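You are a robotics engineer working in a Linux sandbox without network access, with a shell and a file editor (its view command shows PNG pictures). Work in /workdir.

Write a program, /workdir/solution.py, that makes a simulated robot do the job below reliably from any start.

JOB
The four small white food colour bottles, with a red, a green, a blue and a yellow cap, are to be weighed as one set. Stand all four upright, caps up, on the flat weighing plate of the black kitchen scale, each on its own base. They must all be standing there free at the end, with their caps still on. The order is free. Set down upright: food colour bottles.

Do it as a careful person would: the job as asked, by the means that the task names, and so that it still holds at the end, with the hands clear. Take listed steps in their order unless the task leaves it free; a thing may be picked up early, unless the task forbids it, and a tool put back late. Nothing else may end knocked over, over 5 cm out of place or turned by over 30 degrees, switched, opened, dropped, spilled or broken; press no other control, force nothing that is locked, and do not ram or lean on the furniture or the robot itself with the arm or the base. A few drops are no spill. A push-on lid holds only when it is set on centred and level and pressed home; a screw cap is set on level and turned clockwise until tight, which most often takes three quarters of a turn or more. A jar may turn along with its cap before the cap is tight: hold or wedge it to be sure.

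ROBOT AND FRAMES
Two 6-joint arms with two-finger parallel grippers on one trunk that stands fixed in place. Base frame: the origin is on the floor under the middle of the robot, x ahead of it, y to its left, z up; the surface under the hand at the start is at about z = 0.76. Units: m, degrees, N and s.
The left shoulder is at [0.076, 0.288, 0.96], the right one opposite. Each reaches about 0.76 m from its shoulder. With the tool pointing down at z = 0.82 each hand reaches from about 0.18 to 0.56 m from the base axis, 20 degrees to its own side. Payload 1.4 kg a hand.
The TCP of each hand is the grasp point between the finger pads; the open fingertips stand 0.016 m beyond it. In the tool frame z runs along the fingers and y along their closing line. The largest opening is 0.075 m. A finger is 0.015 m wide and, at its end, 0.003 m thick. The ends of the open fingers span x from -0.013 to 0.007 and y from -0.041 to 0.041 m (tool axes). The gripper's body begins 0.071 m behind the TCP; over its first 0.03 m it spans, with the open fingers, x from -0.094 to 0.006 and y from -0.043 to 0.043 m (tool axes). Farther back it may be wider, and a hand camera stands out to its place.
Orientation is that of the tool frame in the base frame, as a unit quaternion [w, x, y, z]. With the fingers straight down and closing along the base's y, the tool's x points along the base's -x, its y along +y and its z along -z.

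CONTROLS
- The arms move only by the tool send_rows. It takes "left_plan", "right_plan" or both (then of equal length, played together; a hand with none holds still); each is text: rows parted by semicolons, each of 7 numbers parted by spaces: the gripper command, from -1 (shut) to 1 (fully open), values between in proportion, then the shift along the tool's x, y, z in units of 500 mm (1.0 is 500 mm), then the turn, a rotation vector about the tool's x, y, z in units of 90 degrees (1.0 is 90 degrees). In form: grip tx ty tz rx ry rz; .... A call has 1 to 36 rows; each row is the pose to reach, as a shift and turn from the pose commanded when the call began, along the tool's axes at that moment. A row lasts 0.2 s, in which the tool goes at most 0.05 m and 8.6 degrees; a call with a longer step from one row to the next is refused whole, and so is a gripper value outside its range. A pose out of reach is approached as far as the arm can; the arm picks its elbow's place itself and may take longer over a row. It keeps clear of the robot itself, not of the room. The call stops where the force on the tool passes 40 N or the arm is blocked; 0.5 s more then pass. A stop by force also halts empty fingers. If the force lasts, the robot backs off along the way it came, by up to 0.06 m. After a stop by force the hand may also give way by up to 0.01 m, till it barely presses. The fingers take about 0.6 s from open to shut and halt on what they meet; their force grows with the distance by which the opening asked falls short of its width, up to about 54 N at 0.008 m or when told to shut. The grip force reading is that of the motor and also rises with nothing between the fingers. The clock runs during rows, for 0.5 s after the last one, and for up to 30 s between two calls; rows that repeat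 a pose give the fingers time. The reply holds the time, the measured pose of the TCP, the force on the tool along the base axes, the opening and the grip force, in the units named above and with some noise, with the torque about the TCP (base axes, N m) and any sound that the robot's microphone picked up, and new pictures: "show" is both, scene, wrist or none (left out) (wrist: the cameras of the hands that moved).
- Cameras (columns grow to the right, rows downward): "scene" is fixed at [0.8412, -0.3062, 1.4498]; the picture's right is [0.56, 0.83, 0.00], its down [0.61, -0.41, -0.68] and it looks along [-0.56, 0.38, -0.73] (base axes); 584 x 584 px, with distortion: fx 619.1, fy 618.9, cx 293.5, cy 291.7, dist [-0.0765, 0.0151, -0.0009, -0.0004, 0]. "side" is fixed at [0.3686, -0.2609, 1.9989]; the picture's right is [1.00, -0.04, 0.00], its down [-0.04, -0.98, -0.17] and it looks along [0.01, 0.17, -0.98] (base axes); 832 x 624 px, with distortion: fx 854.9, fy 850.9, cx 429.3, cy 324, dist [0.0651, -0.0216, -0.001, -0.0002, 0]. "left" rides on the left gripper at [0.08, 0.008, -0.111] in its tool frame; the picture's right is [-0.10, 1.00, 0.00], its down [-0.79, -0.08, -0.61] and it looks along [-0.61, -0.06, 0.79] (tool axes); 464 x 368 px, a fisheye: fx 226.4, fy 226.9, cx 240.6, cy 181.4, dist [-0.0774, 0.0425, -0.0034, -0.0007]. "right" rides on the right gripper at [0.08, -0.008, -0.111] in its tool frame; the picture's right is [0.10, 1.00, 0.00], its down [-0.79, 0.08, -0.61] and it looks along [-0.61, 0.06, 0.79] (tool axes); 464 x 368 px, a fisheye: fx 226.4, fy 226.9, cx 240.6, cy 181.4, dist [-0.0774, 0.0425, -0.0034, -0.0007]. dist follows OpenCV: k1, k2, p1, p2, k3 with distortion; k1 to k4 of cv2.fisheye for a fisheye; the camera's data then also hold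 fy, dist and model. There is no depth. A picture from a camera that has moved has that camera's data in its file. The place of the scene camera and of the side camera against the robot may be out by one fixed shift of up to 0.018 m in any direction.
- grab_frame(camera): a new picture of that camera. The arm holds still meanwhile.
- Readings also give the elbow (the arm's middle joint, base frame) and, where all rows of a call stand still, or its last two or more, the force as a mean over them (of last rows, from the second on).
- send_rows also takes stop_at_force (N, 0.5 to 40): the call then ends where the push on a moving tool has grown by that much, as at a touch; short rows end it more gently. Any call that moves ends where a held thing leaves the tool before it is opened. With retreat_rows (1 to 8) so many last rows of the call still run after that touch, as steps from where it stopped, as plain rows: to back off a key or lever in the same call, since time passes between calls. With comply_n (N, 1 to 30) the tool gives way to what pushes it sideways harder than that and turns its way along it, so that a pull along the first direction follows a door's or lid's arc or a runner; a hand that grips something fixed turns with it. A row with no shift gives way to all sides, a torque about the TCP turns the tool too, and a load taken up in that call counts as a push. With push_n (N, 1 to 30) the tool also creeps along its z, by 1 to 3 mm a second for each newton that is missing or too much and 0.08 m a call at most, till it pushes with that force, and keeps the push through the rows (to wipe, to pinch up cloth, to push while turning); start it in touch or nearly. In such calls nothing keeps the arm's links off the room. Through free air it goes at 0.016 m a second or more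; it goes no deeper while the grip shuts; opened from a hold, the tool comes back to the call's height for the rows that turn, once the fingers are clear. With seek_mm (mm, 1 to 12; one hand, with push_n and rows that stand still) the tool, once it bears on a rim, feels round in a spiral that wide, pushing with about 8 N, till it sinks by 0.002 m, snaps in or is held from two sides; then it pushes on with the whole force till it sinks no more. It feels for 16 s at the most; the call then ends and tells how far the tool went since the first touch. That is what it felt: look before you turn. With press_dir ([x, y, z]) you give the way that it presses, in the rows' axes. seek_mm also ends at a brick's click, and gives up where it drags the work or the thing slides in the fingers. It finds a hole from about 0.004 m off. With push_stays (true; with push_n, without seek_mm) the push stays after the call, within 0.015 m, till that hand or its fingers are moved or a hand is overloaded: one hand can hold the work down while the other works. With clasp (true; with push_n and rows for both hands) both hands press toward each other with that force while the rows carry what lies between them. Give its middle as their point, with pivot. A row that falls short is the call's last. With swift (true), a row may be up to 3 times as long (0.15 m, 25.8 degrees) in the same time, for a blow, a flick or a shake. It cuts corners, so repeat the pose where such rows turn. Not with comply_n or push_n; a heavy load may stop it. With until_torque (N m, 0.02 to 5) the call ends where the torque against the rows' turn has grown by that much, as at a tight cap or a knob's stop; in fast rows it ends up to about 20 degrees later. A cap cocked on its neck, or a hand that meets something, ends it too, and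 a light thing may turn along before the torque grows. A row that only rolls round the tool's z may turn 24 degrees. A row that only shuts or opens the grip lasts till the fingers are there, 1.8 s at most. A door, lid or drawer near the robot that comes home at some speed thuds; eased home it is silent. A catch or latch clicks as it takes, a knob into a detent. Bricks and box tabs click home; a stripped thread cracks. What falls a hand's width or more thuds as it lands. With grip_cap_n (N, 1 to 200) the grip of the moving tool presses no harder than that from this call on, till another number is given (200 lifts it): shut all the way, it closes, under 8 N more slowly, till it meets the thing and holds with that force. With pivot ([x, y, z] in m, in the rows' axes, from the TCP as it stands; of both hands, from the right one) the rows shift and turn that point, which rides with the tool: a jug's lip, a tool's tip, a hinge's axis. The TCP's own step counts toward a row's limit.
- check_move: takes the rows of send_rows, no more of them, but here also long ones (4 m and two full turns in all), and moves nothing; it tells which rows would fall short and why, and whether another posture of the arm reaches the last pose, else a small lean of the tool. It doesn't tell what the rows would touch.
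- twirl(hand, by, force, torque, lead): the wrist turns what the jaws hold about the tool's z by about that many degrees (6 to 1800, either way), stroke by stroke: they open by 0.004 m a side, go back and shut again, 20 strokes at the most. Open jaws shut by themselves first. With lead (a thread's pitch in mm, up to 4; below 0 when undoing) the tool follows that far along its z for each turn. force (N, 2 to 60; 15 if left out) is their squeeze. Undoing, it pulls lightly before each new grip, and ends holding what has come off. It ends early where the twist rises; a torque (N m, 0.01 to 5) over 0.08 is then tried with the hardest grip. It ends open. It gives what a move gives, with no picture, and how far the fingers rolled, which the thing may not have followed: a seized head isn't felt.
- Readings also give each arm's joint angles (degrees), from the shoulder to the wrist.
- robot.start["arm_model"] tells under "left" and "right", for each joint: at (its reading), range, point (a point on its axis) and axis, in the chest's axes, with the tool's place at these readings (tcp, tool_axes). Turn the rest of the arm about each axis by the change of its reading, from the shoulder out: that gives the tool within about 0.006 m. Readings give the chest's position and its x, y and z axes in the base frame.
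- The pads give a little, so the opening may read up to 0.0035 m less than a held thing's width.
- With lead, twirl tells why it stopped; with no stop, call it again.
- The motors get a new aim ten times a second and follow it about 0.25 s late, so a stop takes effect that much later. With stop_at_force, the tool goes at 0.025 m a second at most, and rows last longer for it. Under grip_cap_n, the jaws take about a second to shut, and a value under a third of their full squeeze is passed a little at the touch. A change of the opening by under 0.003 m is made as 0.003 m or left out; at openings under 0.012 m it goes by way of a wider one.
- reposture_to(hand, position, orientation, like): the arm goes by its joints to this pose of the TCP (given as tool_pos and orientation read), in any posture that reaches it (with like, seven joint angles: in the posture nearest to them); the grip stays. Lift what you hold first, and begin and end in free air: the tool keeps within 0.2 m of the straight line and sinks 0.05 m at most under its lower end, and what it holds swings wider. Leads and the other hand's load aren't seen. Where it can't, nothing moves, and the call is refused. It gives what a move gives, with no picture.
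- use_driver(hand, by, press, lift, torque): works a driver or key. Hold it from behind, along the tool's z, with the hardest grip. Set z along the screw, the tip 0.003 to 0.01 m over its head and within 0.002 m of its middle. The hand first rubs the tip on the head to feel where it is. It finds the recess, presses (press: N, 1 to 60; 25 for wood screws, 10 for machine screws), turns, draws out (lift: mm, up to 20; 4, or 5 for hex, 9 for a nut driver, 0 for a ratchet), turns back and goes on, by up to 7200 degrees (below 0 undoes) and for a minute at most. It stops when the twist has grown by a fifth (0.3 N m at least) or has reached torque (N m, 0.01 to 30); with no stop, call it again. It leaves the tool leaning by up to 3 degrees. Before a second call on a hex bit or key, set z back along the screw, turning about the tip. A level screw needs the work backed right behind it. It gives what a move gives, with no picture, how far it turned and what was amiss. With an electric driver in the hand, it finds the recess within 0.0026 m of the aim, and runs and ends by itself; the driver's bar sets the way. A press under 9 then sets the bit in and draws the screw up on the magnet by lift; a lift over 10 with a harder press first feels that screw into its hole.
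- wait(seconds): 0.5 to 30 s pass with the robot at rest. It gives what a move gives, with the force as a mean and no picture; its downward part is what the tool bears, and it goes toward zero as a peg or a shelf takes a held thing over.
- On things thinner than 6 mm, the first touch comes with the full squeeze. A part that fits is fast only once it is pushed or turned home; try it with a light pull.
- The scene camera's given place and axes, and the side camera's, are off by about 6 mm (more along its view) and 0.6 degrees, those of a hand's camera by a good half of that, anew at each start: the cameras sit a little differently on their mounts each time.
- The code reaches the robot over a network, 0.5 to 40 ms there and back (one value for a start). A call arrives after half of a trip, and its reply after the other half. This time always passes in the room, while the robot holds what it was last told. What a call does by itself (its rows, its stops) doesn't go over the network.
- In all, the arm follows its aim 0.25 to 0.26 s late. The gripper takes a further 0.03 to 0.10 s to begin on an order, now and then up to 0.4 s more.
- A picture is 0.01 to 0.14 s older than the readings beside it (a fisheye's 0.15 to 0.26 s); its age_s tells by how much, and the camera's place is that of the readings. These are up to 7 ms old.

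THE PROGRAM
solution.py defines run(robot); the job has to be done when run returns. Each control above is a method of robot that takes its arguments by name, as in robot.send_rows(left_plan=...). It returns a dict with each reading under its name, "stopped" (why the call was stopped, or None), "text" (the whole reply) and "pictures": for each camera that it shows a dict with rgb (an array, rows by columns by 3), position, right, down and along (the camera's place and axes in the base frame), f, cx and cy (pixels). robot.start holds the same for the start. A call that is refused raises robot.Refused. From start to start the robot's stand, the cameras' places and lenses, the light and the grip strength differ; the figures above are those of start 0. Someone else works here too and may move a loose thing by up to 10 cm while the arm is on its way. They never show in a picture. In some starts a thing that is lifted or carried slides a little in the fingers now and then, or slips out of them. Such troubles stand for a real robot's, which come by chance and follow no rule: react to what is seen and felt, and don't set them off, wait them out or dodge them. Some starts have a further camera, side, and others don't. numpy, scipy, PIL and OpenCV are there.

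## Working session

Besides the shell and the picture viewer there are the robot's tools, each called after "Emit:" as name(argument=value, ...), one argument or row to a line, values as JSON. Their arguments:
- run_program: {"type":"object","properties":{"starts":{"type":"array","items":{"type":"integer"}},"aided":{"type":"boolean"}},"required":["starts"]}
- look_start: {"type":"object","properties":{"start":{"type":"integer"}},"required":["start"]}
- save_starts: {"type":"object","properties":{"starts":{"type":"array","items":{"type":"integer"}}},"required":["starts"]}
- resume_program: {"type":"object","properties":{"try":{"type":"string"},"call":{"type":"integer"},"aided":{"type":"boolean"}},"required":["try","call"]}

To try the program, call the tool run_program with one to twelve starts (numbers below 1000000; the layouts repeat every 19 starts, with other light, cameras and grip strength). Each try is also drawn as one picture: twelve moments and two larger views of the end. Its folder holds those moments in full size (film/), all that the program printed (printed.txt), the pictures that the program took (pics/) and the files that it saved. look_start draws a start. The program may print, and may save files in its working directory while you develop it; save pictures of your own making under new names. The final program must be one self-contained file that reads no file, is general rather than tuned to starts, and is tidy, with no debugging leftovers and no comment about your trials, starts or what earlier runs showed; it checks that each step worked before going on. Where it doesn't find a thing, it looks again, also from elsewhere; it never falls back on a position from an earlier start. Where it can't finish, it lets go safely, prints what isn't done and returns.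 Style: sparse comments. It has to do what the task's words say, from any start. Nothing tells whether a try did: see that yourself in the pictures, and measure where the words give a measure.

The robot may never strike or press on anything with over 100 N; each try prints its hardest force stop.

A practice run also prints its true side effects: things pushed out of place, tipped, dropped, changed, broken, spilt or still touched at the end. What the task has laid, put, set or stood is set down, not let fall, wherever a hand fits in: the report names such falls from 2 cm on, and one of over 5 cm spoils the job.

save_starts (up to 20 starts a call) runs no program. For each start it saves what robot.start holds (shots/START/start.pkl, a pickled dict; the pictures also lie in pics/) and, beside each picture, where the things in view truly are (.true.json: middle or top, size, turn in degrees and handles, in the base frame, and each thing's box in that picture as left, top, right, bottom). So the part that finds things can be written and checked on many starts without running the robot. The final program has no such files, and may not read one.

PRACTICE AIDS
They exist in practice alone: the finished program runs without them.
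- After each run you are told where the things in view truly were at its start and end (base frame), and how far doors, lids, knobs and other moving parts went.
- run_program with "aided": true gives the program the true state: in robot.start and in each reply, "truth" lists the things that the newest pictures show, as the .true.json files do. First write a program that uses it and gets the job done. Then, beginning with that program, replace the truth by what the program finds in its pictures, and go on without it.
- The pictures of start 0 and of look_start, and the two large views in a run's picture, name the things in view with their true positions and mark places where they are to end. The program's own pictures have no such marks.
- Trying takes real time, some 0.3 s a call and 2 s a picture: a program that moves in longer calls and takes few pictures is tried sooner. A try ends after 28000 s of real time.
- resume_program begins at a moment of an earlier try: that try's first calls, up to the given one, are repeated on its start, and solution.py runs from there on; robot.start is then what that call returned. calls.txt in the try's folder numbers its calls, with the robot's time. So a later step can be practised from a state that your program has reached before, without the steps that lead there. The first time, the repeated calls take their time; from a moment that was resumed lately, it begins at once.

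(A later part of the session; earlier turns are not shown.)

Emit:
run_program(
  starts=[200,201,202,203,204,205,206,207,208,209,210,211],
)

```text
start 200: the program ran to its end; ended at 159 s after 146 calls; force stops 0; side effects: none; picture: runs/022_start200/film.png
truly, at the start (base frame, m): red food colour bottle middle [0.26, -0.01, 0.801], turned -90.0 degrees; kitchen scale pan top [0.368, -0.21, 0.778], turned -90.0 degrees; green food colour bottle middle [0.39, 0.03, 0.801], turned -90.0 degrees; blue food colour bottle middle [0.53, -0.01, 0.801], turned -90.0 degrees; yellow food colour bottle middle [0.53, -0.12, 0.801], turned -90.0 degrees; lid middle [0.26, -0.01, 0.838], turned -90.0 degrees; lid middle [0.39, 0.03, 0.838], turned -90.0 degrees; kitchen scale middle [0.35, -0.21, 0.769], turned -90.0 degrees; kitchen scale tare button middle [0.264, -0.265, 0.779], slid to -0.0 (shut 0.0, open 0.002); lid middle [0.53, -0.12, 0.838], turned -90.0 degrees; lid middle [0.53, -0.01, 0.838], turned -90.0 degrees; sponge middle [0.61, -0.27, 0.776]; dial middle [0.699, -0.105, 0.808], turned to 0.0 degrees (shut 0.0, open 355.0); kitchen timer middle [0.699, -0.105, 0.777], turned -90.0 degrees
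truly, at the end (base frame, m): red food colour bottle middle [0.331, -0.177, 0.819], turned -107.0 degrees; kitchen scale pan top [0.368, -0.21, 0.778], turned -90.0 degrees; green food colour bottle middle [0.327, -0.25, 0.819], turned -109.0 degrees; blue food colour bottle middle [0.405, -0.249, 0.819], turned -98.0 degrees; yellow food colour bottle middle [0.405, -0.175, 0.819], turned -90.0 degrees; lid middle [0.327, -0.25, 0.856], turned -109.0 degrees; lid middle [0.331, -0.177, 0.856], turned -107.0 degrees; lid middle [0.405, -0.249, 0.856], turned -98.0 degrees; kitchen scale tare button middle [0.264, -0.265, 0.779], slid to -0.0 (shut 0.0, open 0.002); lid middle [0.405, -0.175, 0.856], turned -90.0 degrees; kitchen scale middle [0.35, -0.21, 0.769], turned -90.0 degrees; clamshell lid middle [0.484, 0.625, 1.026], turned to 180.0 degrees (shut 0.0, open 180.0); paper gift bag middle [0.49, 0.631, 0.894]; piping template sheet middle [0.507, 0.634, 0.897], its own corners [[0.472, 0.717, 0.76], [0.539, 0.55, 0.76], [0.531, 0.547, 1.036], [0.464, 0.714, 1.036]], 15% lying open; sponge middle [0.61, -0.27, 0.776]
truly, parts that move: kitchen scale tare button slides from 0 (shut) to 2 (open) mm: -0 at the start, -0 to -0 on the way, -0 at the end; dial turns from 0 (shut) to 355 (open) degrees: 0 at the start, 0 to 0 on the way, 0 at the end; clamshell lid turns from 0 (shut) to 180 (open) degrees: 180 at the start, 180 to 180 on the way, 180 at the end; white mixer planetary hub turns from 0 (shut) to 360 (open) degrees: -0 at the start, -0 to -0 on the way, -0 at the end; white mixer whisk turns from 0 (shut) to 360 (open) degrees: 0 at the start, 0 to 0 on the way, 0 at the end
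Done: all four bottles stand on the weighing plate.

start 201: the program ran to its end; ended at 171 s after 153 calls; force stops 0; side effects: none; picture: runs/022_start201/film.png
truly, at the start (base frame, m): red food colour bottle middle [0.31, 0.04, 0.801], turned -90.0 degrees; kitchen scale pan top [0.418, -0.16, 0.778], turned -90.0 degrees; green food colour bottle middle [0.44, 0.08, 0.801], turned -90.0 degrees; blue food colour bottle middle [0.58, 0.04, 0.801], turned -90.0 degrees; yellow food colour bottle middle [0.58, -0.07, 0.801], turned -90.0 degrees; lid middle [0.31, 0.04, 0.838], turned -90.0 degrees; kitchen scale middle [0.4, -0.16, 0.769], turned -90.0 degrees; lid middle [0.44, 0.08, 0.838], turned -90.0 degrees; kitchen scale tare button middle [0.314, -0.215, 0.779], slid to -0.0 (shut 0.0, open 0.002); lid middle [0.58, -0.07, 0.838], turned -90.0 degrees; lid middle [0.58, 0.04, 0.838], turned -90.0 degrees; sponge middle [0.66, -0.22, 0.776]; dial middle [0.749, -0.055, 0.808], turned to 0.0 degrees (shut 0.0, open 355.0); kitchen timer middle [0.749, -0.055, 0.777], turned -90.0 degrees
truly, at the end (base frame, m): red food colour bottle middle [0.386, -0.128, 0.819], turned -87.0 degrees; kitchen scale pan top [0.418, -0.16, 0.778], turned -90.0 degrees; green food colour bottle middle [0.453, -0.128, 0.819], turned -65.0 degrees; blue food colour bottle middle [0.455, -0.194, 0.819], turned -96.0 degrees; yellow food colour bottle middle [0.379, -0.201, 0.819], turned -95.0 degrees; lid middle [0.379, -0.201, 0.856], turned -95.0 degrees; kitchen scale tare button middle [0.314, -0.215, 0.779], slid to -0.0 (shut 0.0, open 0.002); lid middle [0.386, -0.128, 0.856], turned -87.0 degrees; lid middle [0.455, -0.194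, 0.856], turned -96.0 degrees; lid middle [0.453, -0.128, 0.856], turned -65.0 degrees; kitchen scale middle [0.4, -0.16, 0.769], turned -90.0 degrees; clamshell lid middle [0.534, 0.675, 1.026], turned to 180.0 degrees (shut 0.0, open 180.0)
truly, parts that move: kitchen scale tare button slides from 0 (shut) to 2 (open) mm: -0 at the start, -0 to -0 on the way, -0 at the end; dial turns from 0 (shut) to 355 (open) degrees: 0 at the start, 0 to 0 on the way, 0 at the end; clamshell lid turns from 0 (shut) to 180 (open) degrees: 180 at the start, 180 to 180 on the way, 180 at the end; white mixer planetary hub turns from 0 (shut) to 360 (open) degrees: -0 at the start, -0 to -0 on the way, -0 at the end
Done: all four bottles stand on the weighing plate.

start 202: the program ran to its end; ended at 230 s after 207 calls; force stops 0; side effects: none; picture: runs/022_start202/film.png
truly, at the start (base frame, m): red food colour bottle middle [0.26, -0.01, 0.801], turned -90.0 degrees; kitchen scale pan top [0.368, -0.21, 0.778], turned -90.0 degrees; green food colour bottle middle [0.39, 0.03, 0.801], turned -90.0 degrees; blue food colour bottle middle [0.53, -0.01, 0.801], turned -90.0 degrees; yellow food colour bottle middle [0.53, -0.12, 0.801], turned -90.0 degrees; lid middle [0.39, 0.03, 0.838], turned -90.0 degrees; lid middle [0.26, -0.01, 0.838], turned -90.0 degrees; kitchen scale middle [0.35, -0.21, 0.769], turned -90.0 degrees; kitchen scale tare button middle [0.264, -0.265, 0.779], slid to -0.0 (shut 0.0, open 0.002); lid middle [0.53, -0.01, 0.838], turned -90.0 degrees; lid middle [0.53, -0.12, 0.838], turned -90.0 degrees; sponge middle [0.61, -0.27, 0.776]; dial middle [0.699, -0.105, 0.808], turned to 0.0 degrees (shut 0.0, open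 355.0); kitchen timer middle [0.699, -0.105, 0.777], turned -90.0 degrees
truly, at the end (base frame, m): red food colour bottle middle [0.333, -0.178, 0.819], turned -91.0 degrees; kitchen scale pan top [0.368, -0.21, 0.778], turned -90.0 degrees; green food colour bottle middle [0.331, -0.246, 0.819], turned -112.0 degrees; blue food colour bottle middle [0.408, -0.18, 0.819], turned -133.0 degrees; yellow food colour bottle middle [0.405, -0.245, 0.819], turned -81.0 degrees; lid middle [0.331, -0.246, 0.856], turned -112.0 degrees; lid middle [0.333, -0.178, 0.856], turned -91.0 degrees; lid middle [0.405, -0.245, 0.856], turned -81.0 degrees; kitchen scale tare button middle [0.264, -0.265, 0.779], slid to -0.0 (shut 0.0, open 0.002); lid middle [0.408, -0.18, 0.856], turned -133.0 degrees; kitchen scale middle [0.35, -0.21, 0.769], turned -90.0 degrees; clamshell lid middle [0.484, 0.625, 1.026], turned to 180.0 degrees (shut 0.0, open 180.0); paper gift bag middle [0.49, 0.631, 0.894]; piping template sheet middle [0.507, 0.634, 0.897], its own corners [[0.472, 0.717, 0.76], [0.539, 0.55, 0.76], [0.531, 0.547, 1.036], [0.464, 0.714, 1.036]], 15% lying open; sponge middle [0.61, -0.27, 0.776]
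truly, parts that move: kitchen scale tare button slides from 0 (shut) to 2 (open) mm: -0 at the start, -0 to -0 on the way, -0 at the end; dial turns from 0 (shut) to 355 (open) degrees: 0 at the start, 0 to 0 on the way, 0 at the end; clamshell lid turns from 0 (shut) to 180 (open) degrees: 180 at the start, 180 to 180 on the way, 180 at the end; white mixer whisk turns from 0 (shut) to 360 (open) degrees: 0 at the start, 0 to 0 on the way, 0 at the end; white mixer planetary hub turns from 0 (shut) to 360 (open) degrees: -0 at the start, -0 to -0 on the way, -0 at the end
Done: all four bottles stand on the weighing plate.

start 203: the program ran to its end; ended at 164 s after 154 calls; force stops 0; side effects: none; picture: runs/022_start203/film.png
truly, at the start (base frame, m): red food colour bottle middle [0.31, 0.04, 0.801], turned -90.0 degrees; kitchen scale pan top [0.418, -0.16, 0.778], turned -90.0 degrees; green food colour bottle middle [0.44, 0.08, 0.801], turned -90.0 degrees; blue food colour bottle middle [0.58, 0.04, 0.801], turned -90.0 degrees; yellow food colour bottle middle [0.58, -0.07, 0.801], turned -90.0 degrees; lid middle [0.31, 0.04, 0.838], turned -90.0 degrees; lid middle [0.44, 0.08, 0.838], turned -90.0 degrees; kitchen scale tare button middle [0.314, -0.215, 0.779], slid to -0.0 (shut 0.0, open 0.002); kitchen scale middle [0.4, -0.16, 0.769], turned -90.0 degrees; lid middle [0.58, -0.07, 0.838], turned -90.0 degrees; lid middle [0.58, 0.04, 0.838], turned -90.0 degrees; sponge middle [0.66, -0.22, 0.776]; dial middle [0.749, -0.055, 0.808], turned to 0.0 degrees (shut 0.0, open 355.0); kitchen timer middle [0.749, -0.055, 0.777], turned -90.0 degrees
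truly, at the end (base frame, m): red food colour bottle middle [0.381, -0.126, 0.819], turned -117.0 degrees; kitchen scale pan top [0.418, -0.16, 0.778], turned -90.0 degrees; green food colour bottle middle [0.38, -0.199, 0.819], turned -88.0 degrees; blue food colour bottle middle [0.457, -0.122, 0.819], turned -114.0 degrees; yellow food colour bottle middle [0.46, -0.193, 0.819], turned -84.0 degrees; lid middle [0.38, -0.199, 0.856], turned -88.0 degrees; kitchen scale tare button middle [0.314, -0.215, 0.779], slid to -0.0 (shut 0.0, open 0.002); lid middle [0.381, -0.126, 0.856], turned -117.0 degrees; lid middle [0.46, -0.193, 0.856], turned -84.0 degrees; kitchen scale middle [0.4, -0.16, 0.769], turned -90.0 degrees; lid middle [0.457, -0.122, 0.856], turned -114.0 degrees; clamshell lid middle [0.533, 0.675, 1.026], turned to 180.0 degrees (shut 0.0, open 180.0)
truly, parts that move: kitchen scale tare button slides from 0 (shut) to 2 (open) mm: -0 at the start, -0 to -0 on the way, -0 at the end; dial turns from 0 (shut) to 355 (open) degrees: 0 at the start, 0 to 0 on the way, 0 at the end; clamshell lid turns from 0 (shut) to 180 (open) degrees: 180 at the start, 180 to 180 on the way, 180 at the end; white mixer planetary hub turns from 0 (shut) to 360 (open) degrees: -0 at the start, -0 to -0 on the way, -0 at the end; white mixer whisk turns from 0 (shut) to 360 (open) degrees: 0 at the start, 0 to 0 on the way, 0 at the end
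Done: all four bottles stand on the weighing plate.

start 204: the program ran to its end; ended at 160 s after 147 calls; force stops 0; side effects: none; picture: runs/022_start204/film.png
truly, at the start (base frame, m): red food colour bottle middle [0.31, 0.04, 0.801], turned -90.0 degrees; kitchen scale pan top [0.418, -0.16, 0.778], turned -90.0 degrees; green food colour bottle middle [0.44, 0.08, 0.801], turned -90.0 degrees; blue food colour bottle middle [0.58, 0.04, 0.801], turned -90.0 degrees; yellow food colour bottle middle [0.58, -0.07, 0.801], turned -90.0 degrees; lid middle [0.31, 0.04, 0.838], turned -90.0 degrees; kitchen scale tare button middle [0.314, -0.215, 0.779], slid to -0.0 (shut 0.0, open 0.002); kitchen scale middle [0.4, -0.16, 0.769], turned -90.0 degrees; lid middle [0.44, 0.08, 0.838], turned -90.0 degrees; lid middle [0.58, -0.07, 0.838], turned -90.0 degrees; lid middle [0.58, 0.04, 0.838], turned -90.0 degrees; sponge middle [0.66, -0.22, 0.776]; dial middle [0.749, -0.055, 0.808], turned to 0.0 degrees (shut 0.0, open 355.0); kitchen timer middle [0.749, -0.055, 0.777], turned -90.0 degrees
truly, at the end (base frame, m): red food colour bottle middle [0.384, -0.127, 0.819], turned -85.0 degrees; kitchen scale pan top [0.418, -0.16, 0.778], turned -90.0 degrees; green food colour bottle middle [0.384, -0.193, 0.819], turned -90.0 degrees; blue food colour bottle middle [0.459, -0.194, 0.819], turned -93.0 degrees; yellow food colour bottle middle [0.456, -0.122, 0.819], turned -104.0 degrees; lid middle [0.384, -0.193, 0.856], turned -90.0 degrees; kitchen scale tare button middle [0.314, -0.215, 0.779], slid to -0.0 (shut 0.0, open 0.002); lid middle [0.384, -0.127, 0.856], turned -85.0 degrees; lid middle [0.459, -0.194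, 0.856], turned -93.0 degrees; kitchen scale middle [0.4, -0.16, 0.769], turned -90.0 degrees; lid middle [0.456, -0.122, 0.856], turned -104.0 degrees; clamshell lid middle [0.533, 0.675, 1.026], turned to 180.0 degrees (shut 0.0, open 180.0)
truly, parts that move: kitchen scale tare button slides from 0 (shut) to 2 (open) mm: -0 at the start, -0 to -0 on the way, -0 at the end; dial turns from 0 (shut) to 355 (open) degrees: 0 at the start, 0 to 0 on the way, 0 at the end; clamshell lid turns from 0 (shut) to 180 (open) degrees: 180 at the start, 180 to 180 on the way, 180 at the end; white mixer planetary hub turns from 0 (shut) to 360 (open) degrees: -0 at the start, -0 to -0 on the way, -0 at the end
Done: all four bottles stand on the weighing plate.

start 205: the program ran to its end; ended at 158 s after 155 calls; force stops 0; side effects: none; picture: runs/022_start205/film.png
truly, at the start (base frame, m): red food colour bottle middle [0.31, 0.04, 0.801], turned -90.0 degrees; kitchen scale pan top [0.418, -0.16, 0.778], turned -90.0 degrees; green food colour bottle middle [0.44, 0.08, 0.801], turned -90.0 degrees; blue food colour bottle middle [0.58, 0.04, 0.801], turned -90.0 degrees; yellow food colour bottle middle [0.58, -0.07, 0.801], turned -90.0 degrees; lid middle [0.44, 0.08, 0.838], turned -90.0 degrees; lid middle [0.31, 0.04, 0.838], turned -90.0 degrees; kitchen scale tare button middle [0.314, -0.215, 0.779], slid to -0.0 (shut 0.0, open 0.002); kitchen scale middle [0.4, -0.16, 0.769], turned -90.0 degrees; lid middle [0.58, 0.04, 0.838], turned -90.0 degrees; lid middle [0.58, -0.07, 0.838], turned -90.0 degrees; sponge middle [0.66, -0.22, 0.776]
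truly, at the end (base frame, m): red food colour bottle middle [0.379, -0.131, 0.819], turned -81.0 degrees; kitchen scale pan top [0.418, -0.16, 0.778], turned -90.0 degrees; green food colour bottle middle [0.381, -0.2, 0.819], turned -89.0 degrees; blue food colour bottle middle [0.462, -0.194, 0.819], turned -94.0 degrees; yellow food colour bottle middle [0.456, -0.128, 0.819], turned -103.0 degrees; lid middle [0.381, -0.2, 0.856], turned -89.0 degrees; kitchen scale tare button middle [0.314, -0.215, 0.779], slid to -0.0 (shut 0.0, open 0.002); lid middle [0.379, -0.131, 0.856], turned -81.0 degrees; lid middle [0.462, -0.194, 0.856], turned -94.0 degrees; lid middle [0.456, -0.128, 0.856], turned -103.0 degrees; kitchen scale middle [0.4, -0.16, 0.769], turned -90.0 degrees; clamshell lid middle [0.534, 0.675, 1.026], turned to 180.0 degrees (shut 0.0, open 180.0)
truly, parts that move: kitchen scale tare button slides from 0 (shut) to 2 (open) mm: -0 at the start, -0 to -0 on the way, -0 at the end; clamshell lid turns from 0 (shut) to 180 (open) degrees: 180 at the start, 180 to 180 on the way, 180 at the end; dial turns from 0 (shut) to 355 (open) degrees: 0 at the start, 0 to 0 on the way, 0 at the end; white mixer whisk turns from 0 (shut) to 360 (open) degrees: 0 at the start, 0 to 0 on the way, 0 at the end; white mixer planetary hub turns from 0 (shut) to 360 (open) degrees: -0 at the start, -0 to -0 on the way, -0 at the end
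Done: all four bottles stand on the weighing plate.

start 206: the program ran to its end; ended at 158 s after 156 calls; force stops 0; side effects: none; picture: runs/022_start206/film.png
truly, at the start (base frame, m): red food colour bottle middle [0.31, 0.04, 0.801], turned -90.0 degrees; kitchen scale pan top [0.418, -0.16, 0.778], turned -90.0 degrees; green food colour bottle middle [0.44, 0.08, 0.801], turned -90.0 degrees; blue food colour bottle middle [0.58, 0.04, 0.801], turned -90.0 degrees; yellow food colour bottle middle [0.58, -0.07, 0.801], turned -90.0 degrees; lid middle [0.31, 0.04, 0.838], turned -90.0 degrees; lid middle [0.44, 0.08, 0.838], turned -90.0 degrees; kitchen scale tare button middle [0.314, -0.215, 0.779], slid to -0.0 (shut 0.0, open 0.002); kitchen scale middle [0.4, -0.16, 0.769], turned -90.0 degrees; lid middle [0.58, 0.04, 0.838], turned -90.0 degrees; lid middle [0.58, -0.07, 0.838], turned -90.0 degrees; sponge middle [0.66, -0.22, 0.776]
truly, at the end (base frame, m): red food colour bottle middle [0.387, -0.122, 0.819], turned -100.0 degrees; kitchen scale pan top [0.418, -0.16, 0.778], turned -90.0 degrees; green food colour bottle middle [0.383, -0.197, 0.819], turned -88.0 degrees; blue food colour bottle middle [0.453, -0.128, 0.819], turned -113.0 degrees; yellow food colour bottle middle [0.459, -0.194, 0.819], turned -83.0 degrees; lid middle [0.383, -0.197, 0.856], turned -88.0 degrees; kitchen scale tare button middle [0.314, -0.215, 0.779], slid to -0.0 (shut 0.0, open 0.002); lid middle [0.459, -0.194, 0.856], turned -83.0 degrees; lid middle [0.387, -0.122, 0.856], turned -100.0 degrees; lid middle [0.453, -0.128, 0.856], turned -113.0 degrees; kitchen scale middle [0.4, -0.16, 0.769], turned -90.0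 degrees; clamshell lid middle [0.533, 0.675, 1.026], turned to 180.0 degrees (shut 0.0, open 180.0)
truly, parts that move: kitchen scale tare button slides from 0 (shut) to 2 (open) mm: -0 at the start, -0 to -0 on the way, -0 at the end; clamshell lid turns from 0 (shut) to 180 (open) degrees: 180 at the start, 180 to 180 on the way, 180 at the end; dial turns from 0 (shut) to 355 (open) degrees: 0 at the start, 0 to 0 on the way, 0 at the end; white mixer planetary hub turns from 0 (shut) to 360 (open) degrees: -0 at the start, -0 to -0 on the way, -0 at the end
Done: all four bottles stand on the weighing plate.

start 207: the program ran to its end; ended at 167 s after 152 calls; force stops 0; side effects: none; picture: runs/022_start207/film.png
truly, at the start (base frame, m): red food colour bottle middle [0.31, 0.04, 0.801], turned -90.0 degrees; kitchen scale pan top [0.418, -0.16, 0.778], turned -90.0 degrees; green food colour bottle middle [0.44, 0.08, 0.801], turned -90.0 degrees; blue food colour bottle middle [0.58, 0.04, 0.801], turned -90.0 degrees; yellow food colour bottle middle [0.58, -0.07, 0.801], turned -90.0 degrees; lid middle [0.31, 0.04, 0.838], turned -90.0 degrees; lid middle [0.44, 0.08, 0.838], turned -90.0 degrees; kitchen scale tare button middle [0.314, -0.215, 0.779], slid to -0.0 (shut 0.0, open 0.002); kitchen scale middle [0.4, -0.16, 0.769], turned -90.0 degrees; lid middle [0.58, -0.07, 0.838], turned -90.0 degrees; lid middle [0.58, 0.04, 0.838], turned -90.0 degrees; sponge middle [0.66, -0.22, 0.776]; dial middle [0.749, -0.055, 0.808], turned to 0.0 degrees (shut 0.0, open 355.0); kitchen timer middle [0.749, -0.055, 0.777], turned -90.0 degrees
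truly, at the end (base frame, m): red food colour bottle middle [0.384, -0.126, 0.819], turned -102.0 degrees; kitchen scale pan top [0.418, -0.16, 0.778], turned -90.0 degrees; green food colour bottle middle [0.383, -0.197, 0.819], turned -88.0 degrees; blue food colour bottle middle [0.459, -0.121, 0.819], turned -114.0 degrees; yellow food colour bottle middle [0.458, -0.196, 0.819], turned -84.0 degrees; lid middle [0.383, -0.197, 0.856], turned -88.0 degrees; kitchen scale tare button middle [0.314, -0.215, 0.779], slid to -0.0 (shut 0.0, open 0.002); lid middle [0.384, -0.126, 0.856], turned -102.0 degrees; lid middle [0.458, -0.196, 0.856], turned -84.0 degrees; kitchen scale middle [0.4, -0.16, 0.769], turned -90.0 degrees; lid middle [0.459, -0.121, 0.856], turned -114.0 degrees; clamshell lid middle [0.533, 0.675, 1.026], turned to 180.0 degrees (shut 0.0, open 180.0)
truly, parts that move: kitchen scale tare button slides from 0 (shut) to 2 (open) mm: -0 at the start, -0 to -0 on the way, -0 at the end; dial turns from 0 (shut) to 355 (open) degrees: 0 at the start, 0 to 0 on the way, 0 at the end; clamshell lid turns from 0 (shut) to 180 (open) degrees: 180 at the start, 180 to 180 on the way, 180 at the end; white mixer planetary hub turns from 0 (shut) to 360 (open) degrees: -0 at the start, -0 to -0 on the way, -0 at the end
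Done: all four bottles stand on the weighing plate.

start 208: the program ran to its end; ended at 160 s after 149 calls; force stops 0; side effects: none; picture: runs/022_start208/film.png
truly, at the start (base frame, m): red food colour bottle middle [0.31, 0.04, 0.801], turned -90.0 degrees; kitchen scale pan top [0.418, -0.16, 0.778], turned -90.0 degrees; green food colour bottle middle [0.44, 0.08, 0.801], turned -90.0 degrees; blue food colour bottle middle [0.58, 0.04, 0.801], turned -90.0 degrees; yellow food colour bottle middle [0.58, -0.07, 0.801], turned -90.0 degrees; lid middle [0.31, 0.04, 0.838], turned -90.0 degrees; lid middle [0.44, 0.08, 0.838], turned -90.0 degrees; kitchen scale tare button middle [0.314, -0.215, 0.779], slid to -0.0 (shut 0.0, open 0.002); kitchen scale middle [0.4, -0.16, 0.769], turned -90.0 degrees; lid middle [0.58, 0.04, 0.838], turned -90.0 degrees; lid middle [0.58, -0.07, 0.838], turned -90.0 degrees; sponge middle [0.66, -0.22, 0.776]
truly, at the end (base frame, m): red food colour bottle middle [0.382, -0.122, 0.819], turned -70.0 degrees; kitchen scale pan top [0.418, -0.16, 0.778], turned -90.0 degrees; green food colour bottle middle [0.384, -0.195, 0.819], turned -88.0 degrees; blue food colour bottle middle [0.46, -0.195, 0.819], turned -93.0 degrees; yellow food colour bottle middle [0.46, -0.122, 0.819], turned -104.0 degrees; lid middle [0.384, -0.195, 0.856], turned -88.0 degrees; kitchen scale tare button middle [0.314, -0.215, 0.779], slid to -0.0 (shut 0.0, open 0.002); lid middle [0.382, -0.122, 0.856], turned -70.0 degrees; lid middle [0.46, -0.195, 0.856], turned -93.0 degrees; kitchen scale middle [0.4, -0.16, 0.769], turned -90.0 degrees; lid middle [0.46, -0.122, 0.856], turned -104.0 degrees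; clamshell lid middle [0.534, 0.675, 1.026], turned to 180.0 degrees (shut 0.0, open 180.0)
truly, parts that move: kitchen scale tare button slides from 0 (shut) to 2 (open) mm: -0 at the start, -0 to -0 on the way, -0 at the end; clamshell lid turns from 0 (shut) to 180 (open) degrees: 180 at the start, 180 to 180 on the way, 180 at the end; dial turns from 0 (shut) to 355 (open) degrees: 0 at the start, 0 to 0 on the way, 0 at the end; white mixer planetary hub turns from 0 (shut) to 360 (open) degrees: -0 at the start, -0 to -0 on the way, -0 at the end; white mixer whisk turns from 0 (shut) to 360 (open) degrees: 0 at the start, 0 to 0 on the way, 0 at the end
Done: all four bottles stand on the weighing plate.

start 209: the program ran to its end; ended at 163 s after 156 calls; force stops 0; side effects: none; picture: runs/022_start209/film.png
truly, at the start (base frame, m): red food colour bottle middle [0.36, 0.04, 0.801], turned -90.0 degrees; kitchen scale pan top [0.468, -0.16, 0.778], turned -90.0 degrees; green food colour bottle middle [0.49, 0.08, 0.801], turned -90.0 degrees; blue food colour bottle middle [0.63, 0.04, 0.801], turned -90.0 degrees; yellow food colour bottle middle [0.63, -0.07, 0.801], turned -90.0 degrees; lid middle [0.36, 0.04, 0.838], turned -90.0 degrees; lid middle [0.49, 0.08, 0.838], turned -90.0 degrees; kitchen scale tare button middle [0.364, -0.215, 0.779], slid to -0.0 (shut 0.0, open 0.002); kitchen scale middle [0.45, -0.16, 0.769], turned -90.0 degrees; lid middle [0.63, 0.04, 0.838], turned -90.0 degrees; lid middle [0.63, -0.07, 0.838], turned -90.0 degrees
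truly, at the end (base frame, m): red food colour bottle middle [0.433, -0.128, 0.819], turned -83.0 degrees; kitchen scale pan top [0.468, -0.16, 0.778], turned -90.0 degrees; green food colour bottle middle [0.433, -0.196, 0.819], turned -102.0 degrees; blue food colour bottle middle [0.503, -0.198, 0.819], turned -94.0 degrees; yellow food colour bottle middle [0.507, -0.123, 0.819], turned -106.0 degrees; lid middle [0.433, -0.196, 0.856], turned -102.0 degrees; kitchen scale tare button middle [0.364, -0.215, 0.779], slid to -0.0 (shut 0.0, open 0.002); lid middle [0.433, -0.128, 0.856], turned -83.0 degrees; lid middle [0.503, -0.198, 0.856], turned -94.0 degrees; kitchen scale middle [0.45, -0.16, 0.769], turned -90.0 degrees; lid middle [0.507, -0.123, 0.856], turned -106.0 degrees
truly, parts that move: kitchen scale tare button slides from 0 (shut) to 2 (open) mm: -0 at the start, -0 to -0 on the way, -0 at the end; dial turns from 0 (shut) to 355 (open) degrees: 0 at the start, 0 to 0 on the way, 0 at the end; white mixer whisk turns from 0 (shut) to 360 (open) degrees: 0 at the start, 0 to 0 on the way, 0 at the end; white mixer planetary hub turns from 0 (shut) to 360 (open) degrees: -0 at the start, -0 to -0 on the way, -0 at the end
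Done: all four bottles stand on the weighing plate.

start 210: the program ran to its end; ended at 162 s after 154 calls; force stops 0; side effects: none; picture: runs/022_start210/film.png
truly, at the start (base frame, m): red food colour bottle middle [0.26, -0.01, 0.801], turned -90.0 degrees; kitchen scale pan top [0.368, -0.21, 0.778], turned -90.0 degrees; green food colour bottle middle [0.39, 0.03, 0.801], turned -90.0 degrees; blue food colour bottle middle [0.53, -0.01, 0.801], turned -90.0 degrees; yellow food colour bottle middle [0.53, -0.12, 0.801], turned -90.0 degrees; lid middle [0.26, -0.01, 0.838], turned -90.0 degrees; lid middle [0.39, 0.03, 0.838], turned -90.0 degrees; kitchen scale middle [0.35, -0.21, 0.769], turned -90.0 degrees; kitchen scale tare button middle [0.264, -0.265, 0.779], slid to -0.0 (shut 0.0, open 0.002); lid middle [0.53, -0.12, 0.838], turned -90.0 degrees; lid middle [0.53, -0.01, 0.838], turned -90.0 degrees; sponge middle [0.61, -0.27, 0.776]; dial middle [0.699, -0.105, 0.808], turned to 0.0 degrees (shut 0.0, open 355.0); kitchen timer middle [0.699, -0.105, 0.777], turned -90.0 degrees
truly, at the end (base frame, m): red food colour bottle middle [0.336, -0.178, 0.819], turned -95.0 degrees; kitchen scale pan top [0.368, -0.21, 0.778], turned -90.0 degrees; green food colour bottle middle [0.332, -0.248, 0.819], turned -111.0 degrees; blue food colour bottle middle [0.405, -0.246, 0.819], turned -102.0 degrees; yellow food colour bottle middle [0.403, -0.18, 0.819], turned -62.0 degrees; lid middle [0.332, -0.248, 0.856], turned -111.0 degrees; lid middle [0.336, -0.178, 0.856], turned -95.0 degrees; lid middle [0.405, -0.246, 0.856], turned -102.0 degrees; kitchen scale tare button middle [0.264, -0.265, 0.779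], slid to -0.0 (shut 0.0, open 0.002); lid middle [0.403, -0.18, 0.856], turned -62.0 degrees; kitchen scale middle [0.35, -0.21, 0.769], turned -90.0 degrees; clamshell lid middle [0.483, 0.625, 1.026], turned to 180.0 degrees (shut 0.0, open 180.0); paper gift bag middle [0.49, 0.631, 0.894]; piping template sheet middle [0.507, 0.634, 0.897], its own corners [[0.472, 0.717, 0.76], [0.539, 0.55, 0.76], [0.531, 0.547, 1.036], [0.463, 0.714, 1.036]], 15% lying open; sponge middle [0.61, -0.27, 0.776]
truly, parts that move: kitchen scale tare button slides from 0 (shut) to 2 (open) mm: -0 at the start, -0 to -0 on the way, -0 at the end; dial turns from 0 (shut) to 355 (open) degrees: 0 at the start, 0 to 0 on the way, 0 at the end; clamshell lid turns from 0 (shut) to 180 (open) degrees: 180 at the start, 180 to 180 on the way, 180 at the end; white mixer planetary hub turns from 0 (shut) to 360 (open) degrees: -0 at the start, -0 to -0 on the way, -0 at the end
Done: all four bottles stand on the weighing plate.

start 211: the program ran to its end; ended at 160 s after 148 calls; force stops 0; side effects: none; picture: runs/022_start211/film.png
truly, at the start (base frame, m): red food colour bottle middle [0.31, 0.04, 0.801], turned -90.0 degrees; kitchen scale pan top [0.418, -0.16, 0.778], turned -90.0 degrees; green food colour bottle middle [0.44, 0.08, 0.801], turned -90.0 degrees; blue food colour bottle middle [0.58, 0.04, 0.801], turned -90.0 degrees; yellow food colour bottle middle [0.58, -0.07, 0.801], turned -90.0 degrees; lid middle [0.31, 0.04, 0.838], turned -90.0 degrees; kitchen scale middle [0.4, -0.16, 0.769], turned -90.0 degrees; kitchen scale tare button middle [0.314, -0.215, 0.779], slid to -0.0 (shut 0.0, open 0.002); lid middle [0.44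, 0.08, 0.838], turned -90.0 degrees; lid middle [0.58, -0.07, 0.838], turned -90.0 degrees; lid middle [0.58, 0.04, 0.838], turned -90.0 degrees; sponge middle [0.66, -0.22, 0.776]; dial middle [0.749, -0.055, 0.808], turned to 0.0 degrees (shut 0.0, open 355.0); kitchen timer middle [0.749, -0.055, 0.777], turned -90.0 degrees
truly, at the end (base frame, m): red food colour bottle middle [0.383, -0.128, 0.819], turned -85.0 degrees; kitchen scale pan top [0.418, -0.16, 0.778], turned -90.0 degrees; green food colour bottle middle [0.384, -0.195, 0.819], turned -90.0 degrees; blue food colour bottle middle [0.461, -0.194, 0.819], turned -94.0 degrees; yellow food colour bottle middle [0.458, -0.121, 0.819], turned -90.0 degrees; lid middle [0.384, -0.195, 0.856], turned -90.0 degrees; kitchen scale tare button middle [0.314, -0.215, 0.779], slid to -0.0 (shut 0.0, open 0.002); lid middle [0.383, -0.128, 0.856], turned -85.0 degrees; lid middle [0.461, -0.194, 0.856], turned -94.0 degrees; kitchen scale middle [0.4, -0.16, 0.769], turned -90.0 degrees; lid middle [0.458, -0.121, 0.856], turned -90.0 degrees; clamshell lid middle [0.534, 0.675, 1.026], turned to 180.0 degrees (shut 0.0, open 180.0)
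truly, parts that move: kitchen scale tare button slides from 0 (shut) to 2 (open) mm: -0 at the start, -0 to -0 on the way, -0 at the end; dial turns from 0 (shut) to 355 (open) degrees: 0 at the start, 0 to 0 on the way, 0 at the end; clamshell lid turns from 0 (shut) to 180 (open) degrees: 180 at the start, 180 to 180 on the way, 180 at the end; white mixer planetary hub turns from 0 (shut) to 360 (open) degrees: -0 at the start, -0 to -0 on the way, -0 at the end
Done: all four bottles stand on the weighing plate.
```

```bash
cd /workdir && cmp solution.py clean_v2.py; for d in runs/022_start2*; do echo "== $d"; cat $d/printed.txt; done; ls runs/022_start202 runs/022_start202/film; sed -n 1,400p runs/022_start202/calls.txt | cut -c1-150 | head -220
```

```text
== runs/022_start200
Done: all four bottles stand on the weighing plate.
== runs/022_start201
Done: all four bottles stand on the weighing plate.
== runs/022_start202
Done: all four bottles stand on the weighing plate.
== runs/022_start203
Done: all four bottles stand on the weighing plate.
== runs/022_start204
Done: all four bottles stand on the weighing plate.
== runs/022_start205
Done: all four bottles stand on the weighing plate.
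== runs/022_start206
Done: all four bottles stand on the weighing plate.
== runs/022_start207
Done: all four bottles stand on the weighing plate.
== runs/022_start208
Done: all four bottles stand on the weighing plate.
== runs/022_start209
Done: all four bottles stand on the weighing plate.
== runs/022_start210
Done: all four bottles stand on the weighing plate.
== runs/022_start211
Done: all four bottles stand on the weighing plate.
runs/022_start202:
calls.txt
film
film.png
pics
printed.txt
solution.py

runs/022_start202/film:
00_0s.png
01_18s.png
02_41s.png
03_58s.png
04_82s.png
05_103s.png
06_130s.png
07_150s.png
08_170s.png
09_193s.png
10_224s.png
11_230s.png
1 2.8 s send_rows
2 4.8 s send_rows
3 4.8 s grab_frame
4 7.0 s send_rows
5 7.1 s grab_frame
6 7.8 s grab_frame
7 11.4 s send_rows
8 11.5 s grab_frame
9 12.3 s grab_frame
10 13.2 s grab_frame
11 15.2 s send_rows
12 15.3 s grab_frame
13 17.6 s send_rows
14 20.4 s send_rows
15 20.4 s grab_frame
16 22.2 s send_rows
17 23.1 s send_rows
18 23.2 s grab_frame
19 23.2 s grab_frame
20 23.8 s grab_frame
21 26.6 s send_rows
22 26.7 s grab_frame
23 26.8 s grab_frame
24 27.4 s grab_frame
25 30.0 s send_rows
26 30.0 s grab_frame
27 30.1 s grab_frame
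28 30.5 s grab_frame
29 31.5 s send_rows
30 32.7 s send_rows
31 33.6 s send_rows
32 34.6 s send_rows
33 35.5 s send_rows
34 36.5 s send_rows
35 37.4 s send_rows
36 38.4 s send_rows
37 39.3 s send_rows
38 40.3 s send_rows
39 41.4 s send_rows
40 43.4 s send_rows
41 44.7 s send_rows
42 46.7 s send_rows
43 46.7 s grab_frame
44 47.4 s grab_frame
45 51.7 s send_rows
46 51.7 s grab_frame
47 52.6 s grab_frame
48 53.9 s grab_frame
49 55.8 s send_rows
50 55.9 s grab_frame
51 57.9 s send_rows
52 60.6 s send_rows
53 60.7 s grab_frame
54 62.7 s send_rows
55 63.8 s send_rows
56 63.9 s grab_frame
57 64.9 s send_rows
58 65.8 s send_rows
59 66.8 s send_rows
60 67.7 s send_rows
61 68.7 s send_rows
62 69.6 s send_rows
63 70.5 s send_rows
64 71.5 s send_rows
65 72.5 s send_rows
66 73.4 s send_rows
67 74.5 s send_rows
68 76.5 s send_rows
69 77.8 s send_rows
70 81.0 s send_rows
71 81.0 s grab_frame
72 81.7 s grab_frame
73 85.7 s send_rows
74 85.7 s grab_frame
75 86.5 s grab_frame
76 87.7 s grab_frame
77 89.6 s send_rows
78 89.6 s grab_frame
79 91.7 s send_rows
80 94.4 s send_rows
81 94.4 s grab_frame
82 96.8 s send_rows
83 97.8 s send_rows
84 97.8 s grab_frame
85 98.8 s send_rows
86 99.8 s send_rows
87 100.7 s send_rows
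88 101.7 s send_rows
89 102.8 s send_rows
90 104.0 s send_rows
91 105.9 s send_rows
92 107.2 s send_rows
93 110.4 s send_rows
94 110.4 s grab_frame
95 111.0 s grab_frame
96 115.2 s send_rows
97 115.2 s grab_frame
98 116.0 s grab_frame
99 117.1 s grab_frame
100 119.1 s send_rows
101 119.1 s grab_frame
102 121.2 s send_rows
103 123.9 s send_rows
104 124.0 s grab_frame
105 125.7 s send_rows
106 126.9 s send_rows
107 126.9 s grab_frame
108 127.0 s grab_frame
109 129.7 s send_rows
110 129.7 s grab_frame
111 129.8 s grab_frame
112 132.5 s send_rows
113 132.5 s grab_frame
114 132.6 s grab_frame
115 133.4 s grab_frame
116 134.2 s grab_frame
117 135.3 s send_rows
118 136.4 s send_rows
119 137.4 s send_rows
120 138.3 s send_rows
121 139.3 s send_rows
122 140.2 s send_rows
123 141.2 s send_rows
124 142.1 s send_rows
125 143.1 s send_rows
126 144.2 s send_rows
127 146.2 s send_rows
128 147.5 s send_rows
129 149.5 s send_rows
130 149.5 s grab_frame
131 150.2 s grab_frame
132 154.0 s send_rows
133 154.0 s grab_frame
134 154.9 s grab_frame
135 156.0 s grab_frame
136 158.1 s send_rows
137 158.2 s grab_frame
138 160.2 s send_rows
139 162.9 s send_rows
140 163.0 s grab_frame
141 164.8 s send_rows
142 165.7 s send_rows
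143 165.7 s grab_frame
144 165.8 s grab_frame
145 166.5 s grab_frame
146 169.5 s send_rows
147 169.5 s grab_frame
148 169.6 s grab_frame
149 170.2 s grab_frame
150 173.4 s send_rows
151 173.4 s grab_frame
152 173.5 s grab_frame
153 176.3 s send_rows
154 176.4 s grab_frame
155 176.4 s grab_frame
156 177.0 s grab_frame
157 178.0 s send_rows
158 179.2 s send_rows
159 180.1 s send_rows
160 181.1 s send_rows
161 182.0 s send_rows
162 182.9 s send_rows
163 183.9 s send_rows
164 184.8 s send_rows
165 185.8 s send_rows
166 186.9 s send_rows
167 188.9 s send_rows
168 190.2 s send_rows
169 191.8 s send_rows
170 191.8 s grab_frame
171 192.6 s grab_frame
172 195.7 s send_rows
173 195.8 s grab_frame
174 196.5 s grab_frame
175 198.5 s send_rows
176 198.6 s grab_frame
177 200.7 s send_rows
178 203.5 s send_rows
179 203.5 s grab_frame
180 205.3 s send_rows
181 206.2 s send_rows
182 206.3 s grab_frame
183 206.4 s grab_frame
184 208.8 s send_rows
185 208.8 s grab_frame
186 208.9 s grab_frame
187 211.2 s send_rows
188 211.3 s grab_frame
189 211.3 s grab_frame
190 211.8 s grab_frame
191 212.8 s send_rows
192 214.0 s send_rows
193 214.9 s send_rows
194 215.9 s send_rows
195 216.8 s send_rows
196 217.8 s send_rows
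197 218.7 s send_rows
198 219.7 s send_rows
199 220.6 s send_rows
200 221.7 s send_rows
201 223.7 s send_rows
202 225.0 s send_rows
203 227.4 s send_rows
204 227.4 s grab_frame
205 227.8 s grab_frame
206 230.3 s send_rows
207 230.3 s grab_frame
```

View /workdir/runs/022_start202/film.png

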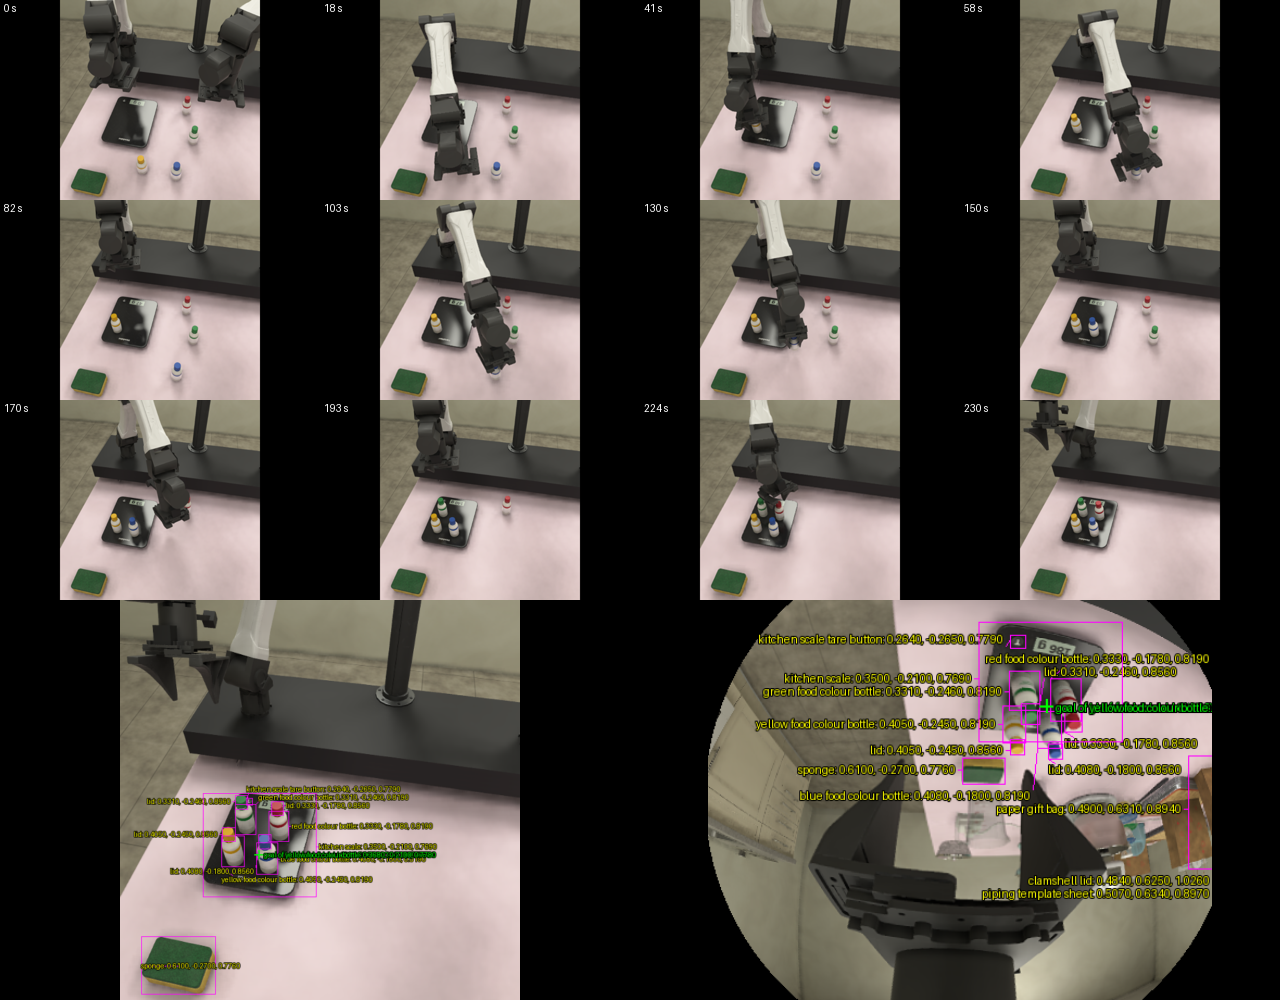

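```bash
cd /workdir && ls runs/022_start202/pics | grep png | tr '\n' ' '; grep -n "def \|^class " solution.py | sed -n 1,200p
```

```text
000_left.png 000_right.png 000_scene.png 000_side.png 003_scene.png 005_right.png 006_scene.png 008_scene.png 009_side.png 010_right.png 012_right.png 016_right.png 020_right.png 021_scene.png 022_side.png 024_right.png 025_scene.png 026_side.png 028_right.png 029_scene.png 030_right.png 048_right.png 049_scene.png 051_scene.png 052_side.png 053_right.png 055_right.png 059_right.png 063_right.png 080_right.png 081_scene.png 083_scene.png 084_side.png 085_right.png 087_right.png 091_right.png 095_right.png 107_right.png 108_scene.png 110_scene.png 111_side.png 112_right.png 114_right.png 118_right.png 121_right.png 122_scene.png 124_right.png 125_scene.png 127_right.png 128_scene.png 129_side.png 130_right.png 146_right.png 147_scene.png 149_scene.png 150_side.png 151_right.png 153_right.png 157_right.png 160_right.png 161_scene.png 162_side.png 164_right.png 165_scene.png 166_side.png 168_right.png 169_scene.png 171_right.png 172_scene.png 173_right.png 188_right.png 189_scene.png 191_scene.png 192_right.png 194_right.png 197_right.png 201_right.png 202_scene.png 204_right.png 205_scene.png 207_right.png 208_scene.png 209_right.png 224_right.png 225_scene.png 227_scene.png 29:def norm(v):
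33:def unit(v):
37:def dot(a, b):
41:def heading(angle):
45:def bearing(v):
49:def lattice(xs, ys, z):
53:def box_distance(xy, half, corner=0.0):
60:class Bottle:
65:    def at(self, height):
69:    def middle(self):
73:    def upright(self):
77:    def lowest(self):
80:    def moved(self, shift):
83:    def squared(self):
88:    def centred(self):
92:    def near(self, other, distance):
95:    def spheres(self):
98:    def distance(self, points):
105:class Scale:
111:    def axes(self):
114:    def local(self, points):
117:    def world(self, xy):
120:    def moved(self, shift):
123:    def edge_distance(self, points):
126:    def near(self, other, distance):
129:    def level(self, point):
133:    def plate_margin(self, bottle):
144:class View:
147:    def __init__(self, picture, shift=0.0, tcp=None):
161:    def project(self, points):
177:    def ray(self, pixel):
182:    def slide_to(self, point, z):
187:    def hide(self, centres, radii, margin):
195:    def shows(self, pixels):
198:    def tint(self, colour):
207:def sample(image, pixels, outside=0.0, order=1):
211:def fit_outline(view, field, outline, prior, count, reaches, least_step, masked=False):
250:def marks(radius, angles, heights, face=0):
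258:def edge_marks(points, along, outward):
280:def on_bottle(points, foot, axis, eye):
290:def bottle_scores(view, tint, foot, axis):
292:    def means(patch):
309:def refine_bottle(view, tint, guess):
315:    def pose(x):
329:def find_band(view, colour, tool, held):
342:def cap_spots(view, share):
352:def find_bottles(view, colour):
383:def scale_rim(spacing=0.01):
402:def facing(view, scale):
414:def refine_scale(view, guess):
426:    def fit(top):
427:        def outline(x):
443:def find_scale(view, near=None):
476:def track_scale(view, known, within):
485:def bare_cells(view, scale):
500:class Pose:
505:    def __getitem__(self, index):
508:    def moved(self, shift):
512:    def world(self, points):
515:    def carry(self, bottle):
519:    def relative(self, bottle):
523:def tool_axes(toward, tilt, up=UP):
531:def backing(pose):
536:def turn_between(start, end):
540:def between(start, end, parts):
545:def trace(stations, step, turn=0.1):
554:def rod(start, end, count):
559:def hand_spheres(width):
575:class Linkage:
578:    def __init__(self, model, chest):
591:    def solve(self, pose):
614:    def spheres(self, pose, width):
620:    def links(self, pose):
632:class Hand:
635:    def __init__(self, robot, side):
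646:    def read(self, reply):
651:    def play(self, poses, **options):
662:    def follow(self, stations, speed=BRISK):
666:    def shift(self, shift, speed=SLOW):
669:    def servo(self, goal, tolerance=0.005, axes=1.0):
676:    def set_opening(self, opening):
680:    def lower_to(self, goal):
698:    def spheres(self, pose):
714:def strain(gap, tight, good):
719:def grid_value(field, points):
724:def grip(degrees, height, upright):
736:def grips(bottle):
747:def holds(held, goals, base):
760:class Hold:
767:class Transfer:
777:    def from_foot(self):
782:    def look_pose(self):
791:class Table:
794:    def __init__(self, hands):
802:    def chart(self, views):
811:    def note(self, colour, bottle):
816:    def credence(self, colour, bottle):
820:    def rested(self, bottle):
824:    def in_sight(self, view, bottle):
834:    def bottle_gap(self, centres, radii, skip):
838:    def costs(self, hand, poses, opening, skip=None, held=None, moving=False):
845:        def gap(sideways, top):
861:    def access(self, hand, poses, opening, colour, levels=TABLE_Z):
867:    def best_hold(self, hand, colour, held, goals, opening, like=None, limit=BLOCKED):
889:    def best_transfer(self, hand, colour, goals, like=None, limit=BLOCKED):
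901:    def ranked(self, goals, colour, tight, good):
907:    def slots(self, hand, colour):
919:    def handy(hand, points, farthest=0.56):
923:    def bare_places(self, hand, room, farthest):
928:    def spots(self, hand, colour):
934:    def beds(self, colour):
947:    def refuges(self, colour, bottle):
960:    def route(self, hand, goal, opening, colour=None, held=None):
992:class Load:
1002:    def held(self):
1006:def watch_pose(hand, point, height=0.2):
1014:def alike(first, second, distance, turn):
1018:class Job:
1019:    def __init__(self, robot):
1036:    def view(self, camera):
1051:    def nearest_hand(self, point):
1054:    def viewpoints(self, places):
1061:    def locate_scale(self):
1071:    def unheld(self):
1074:    def spot_bottles(self, view, sightings, rough=False):
1088:    def survey(self, hand_view=None, calibrate=False):
1116:    def scene_changed(self):
1121:    def take_stock(self):
1152:    def sight(self, hand, colour, within):
1167:    def align(self, hand, goal):
1191:    def go(self, hand, goal, opening):
1199:    def park(self, hand):
1202:    def travel(self, hand, goal, opening=OPEN):
1208:    def withdraw(self, hand):
1216:    def approach(self, transfer):
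1231:    def note_load(self, hand, colour, held):
1238:    def pick(self, transfer):
1259:    def load_is_firm(self, hand):
1276:    def choose_hold(self, hand, goals):
1285:    def carry(self, hand, hold):
1304:    def set_down(self, hand, pose):
1316:    def deliver(self, hand, goals=None):
1331:    def recover(self, hand, colour):
1337:    def transfer(self, plan):
1353:    def stands(self, colour):
1357:    def pending(self):
1360:    def options(self, colour):
1373:    def plan(self, colour):
1383:    def make_room(self, colour):
1400:    def next_transfer(self):
1402:        def urgency(colour):
1418:    def work(self):
1433:    def finish(self):
1440:def run(robot):
```

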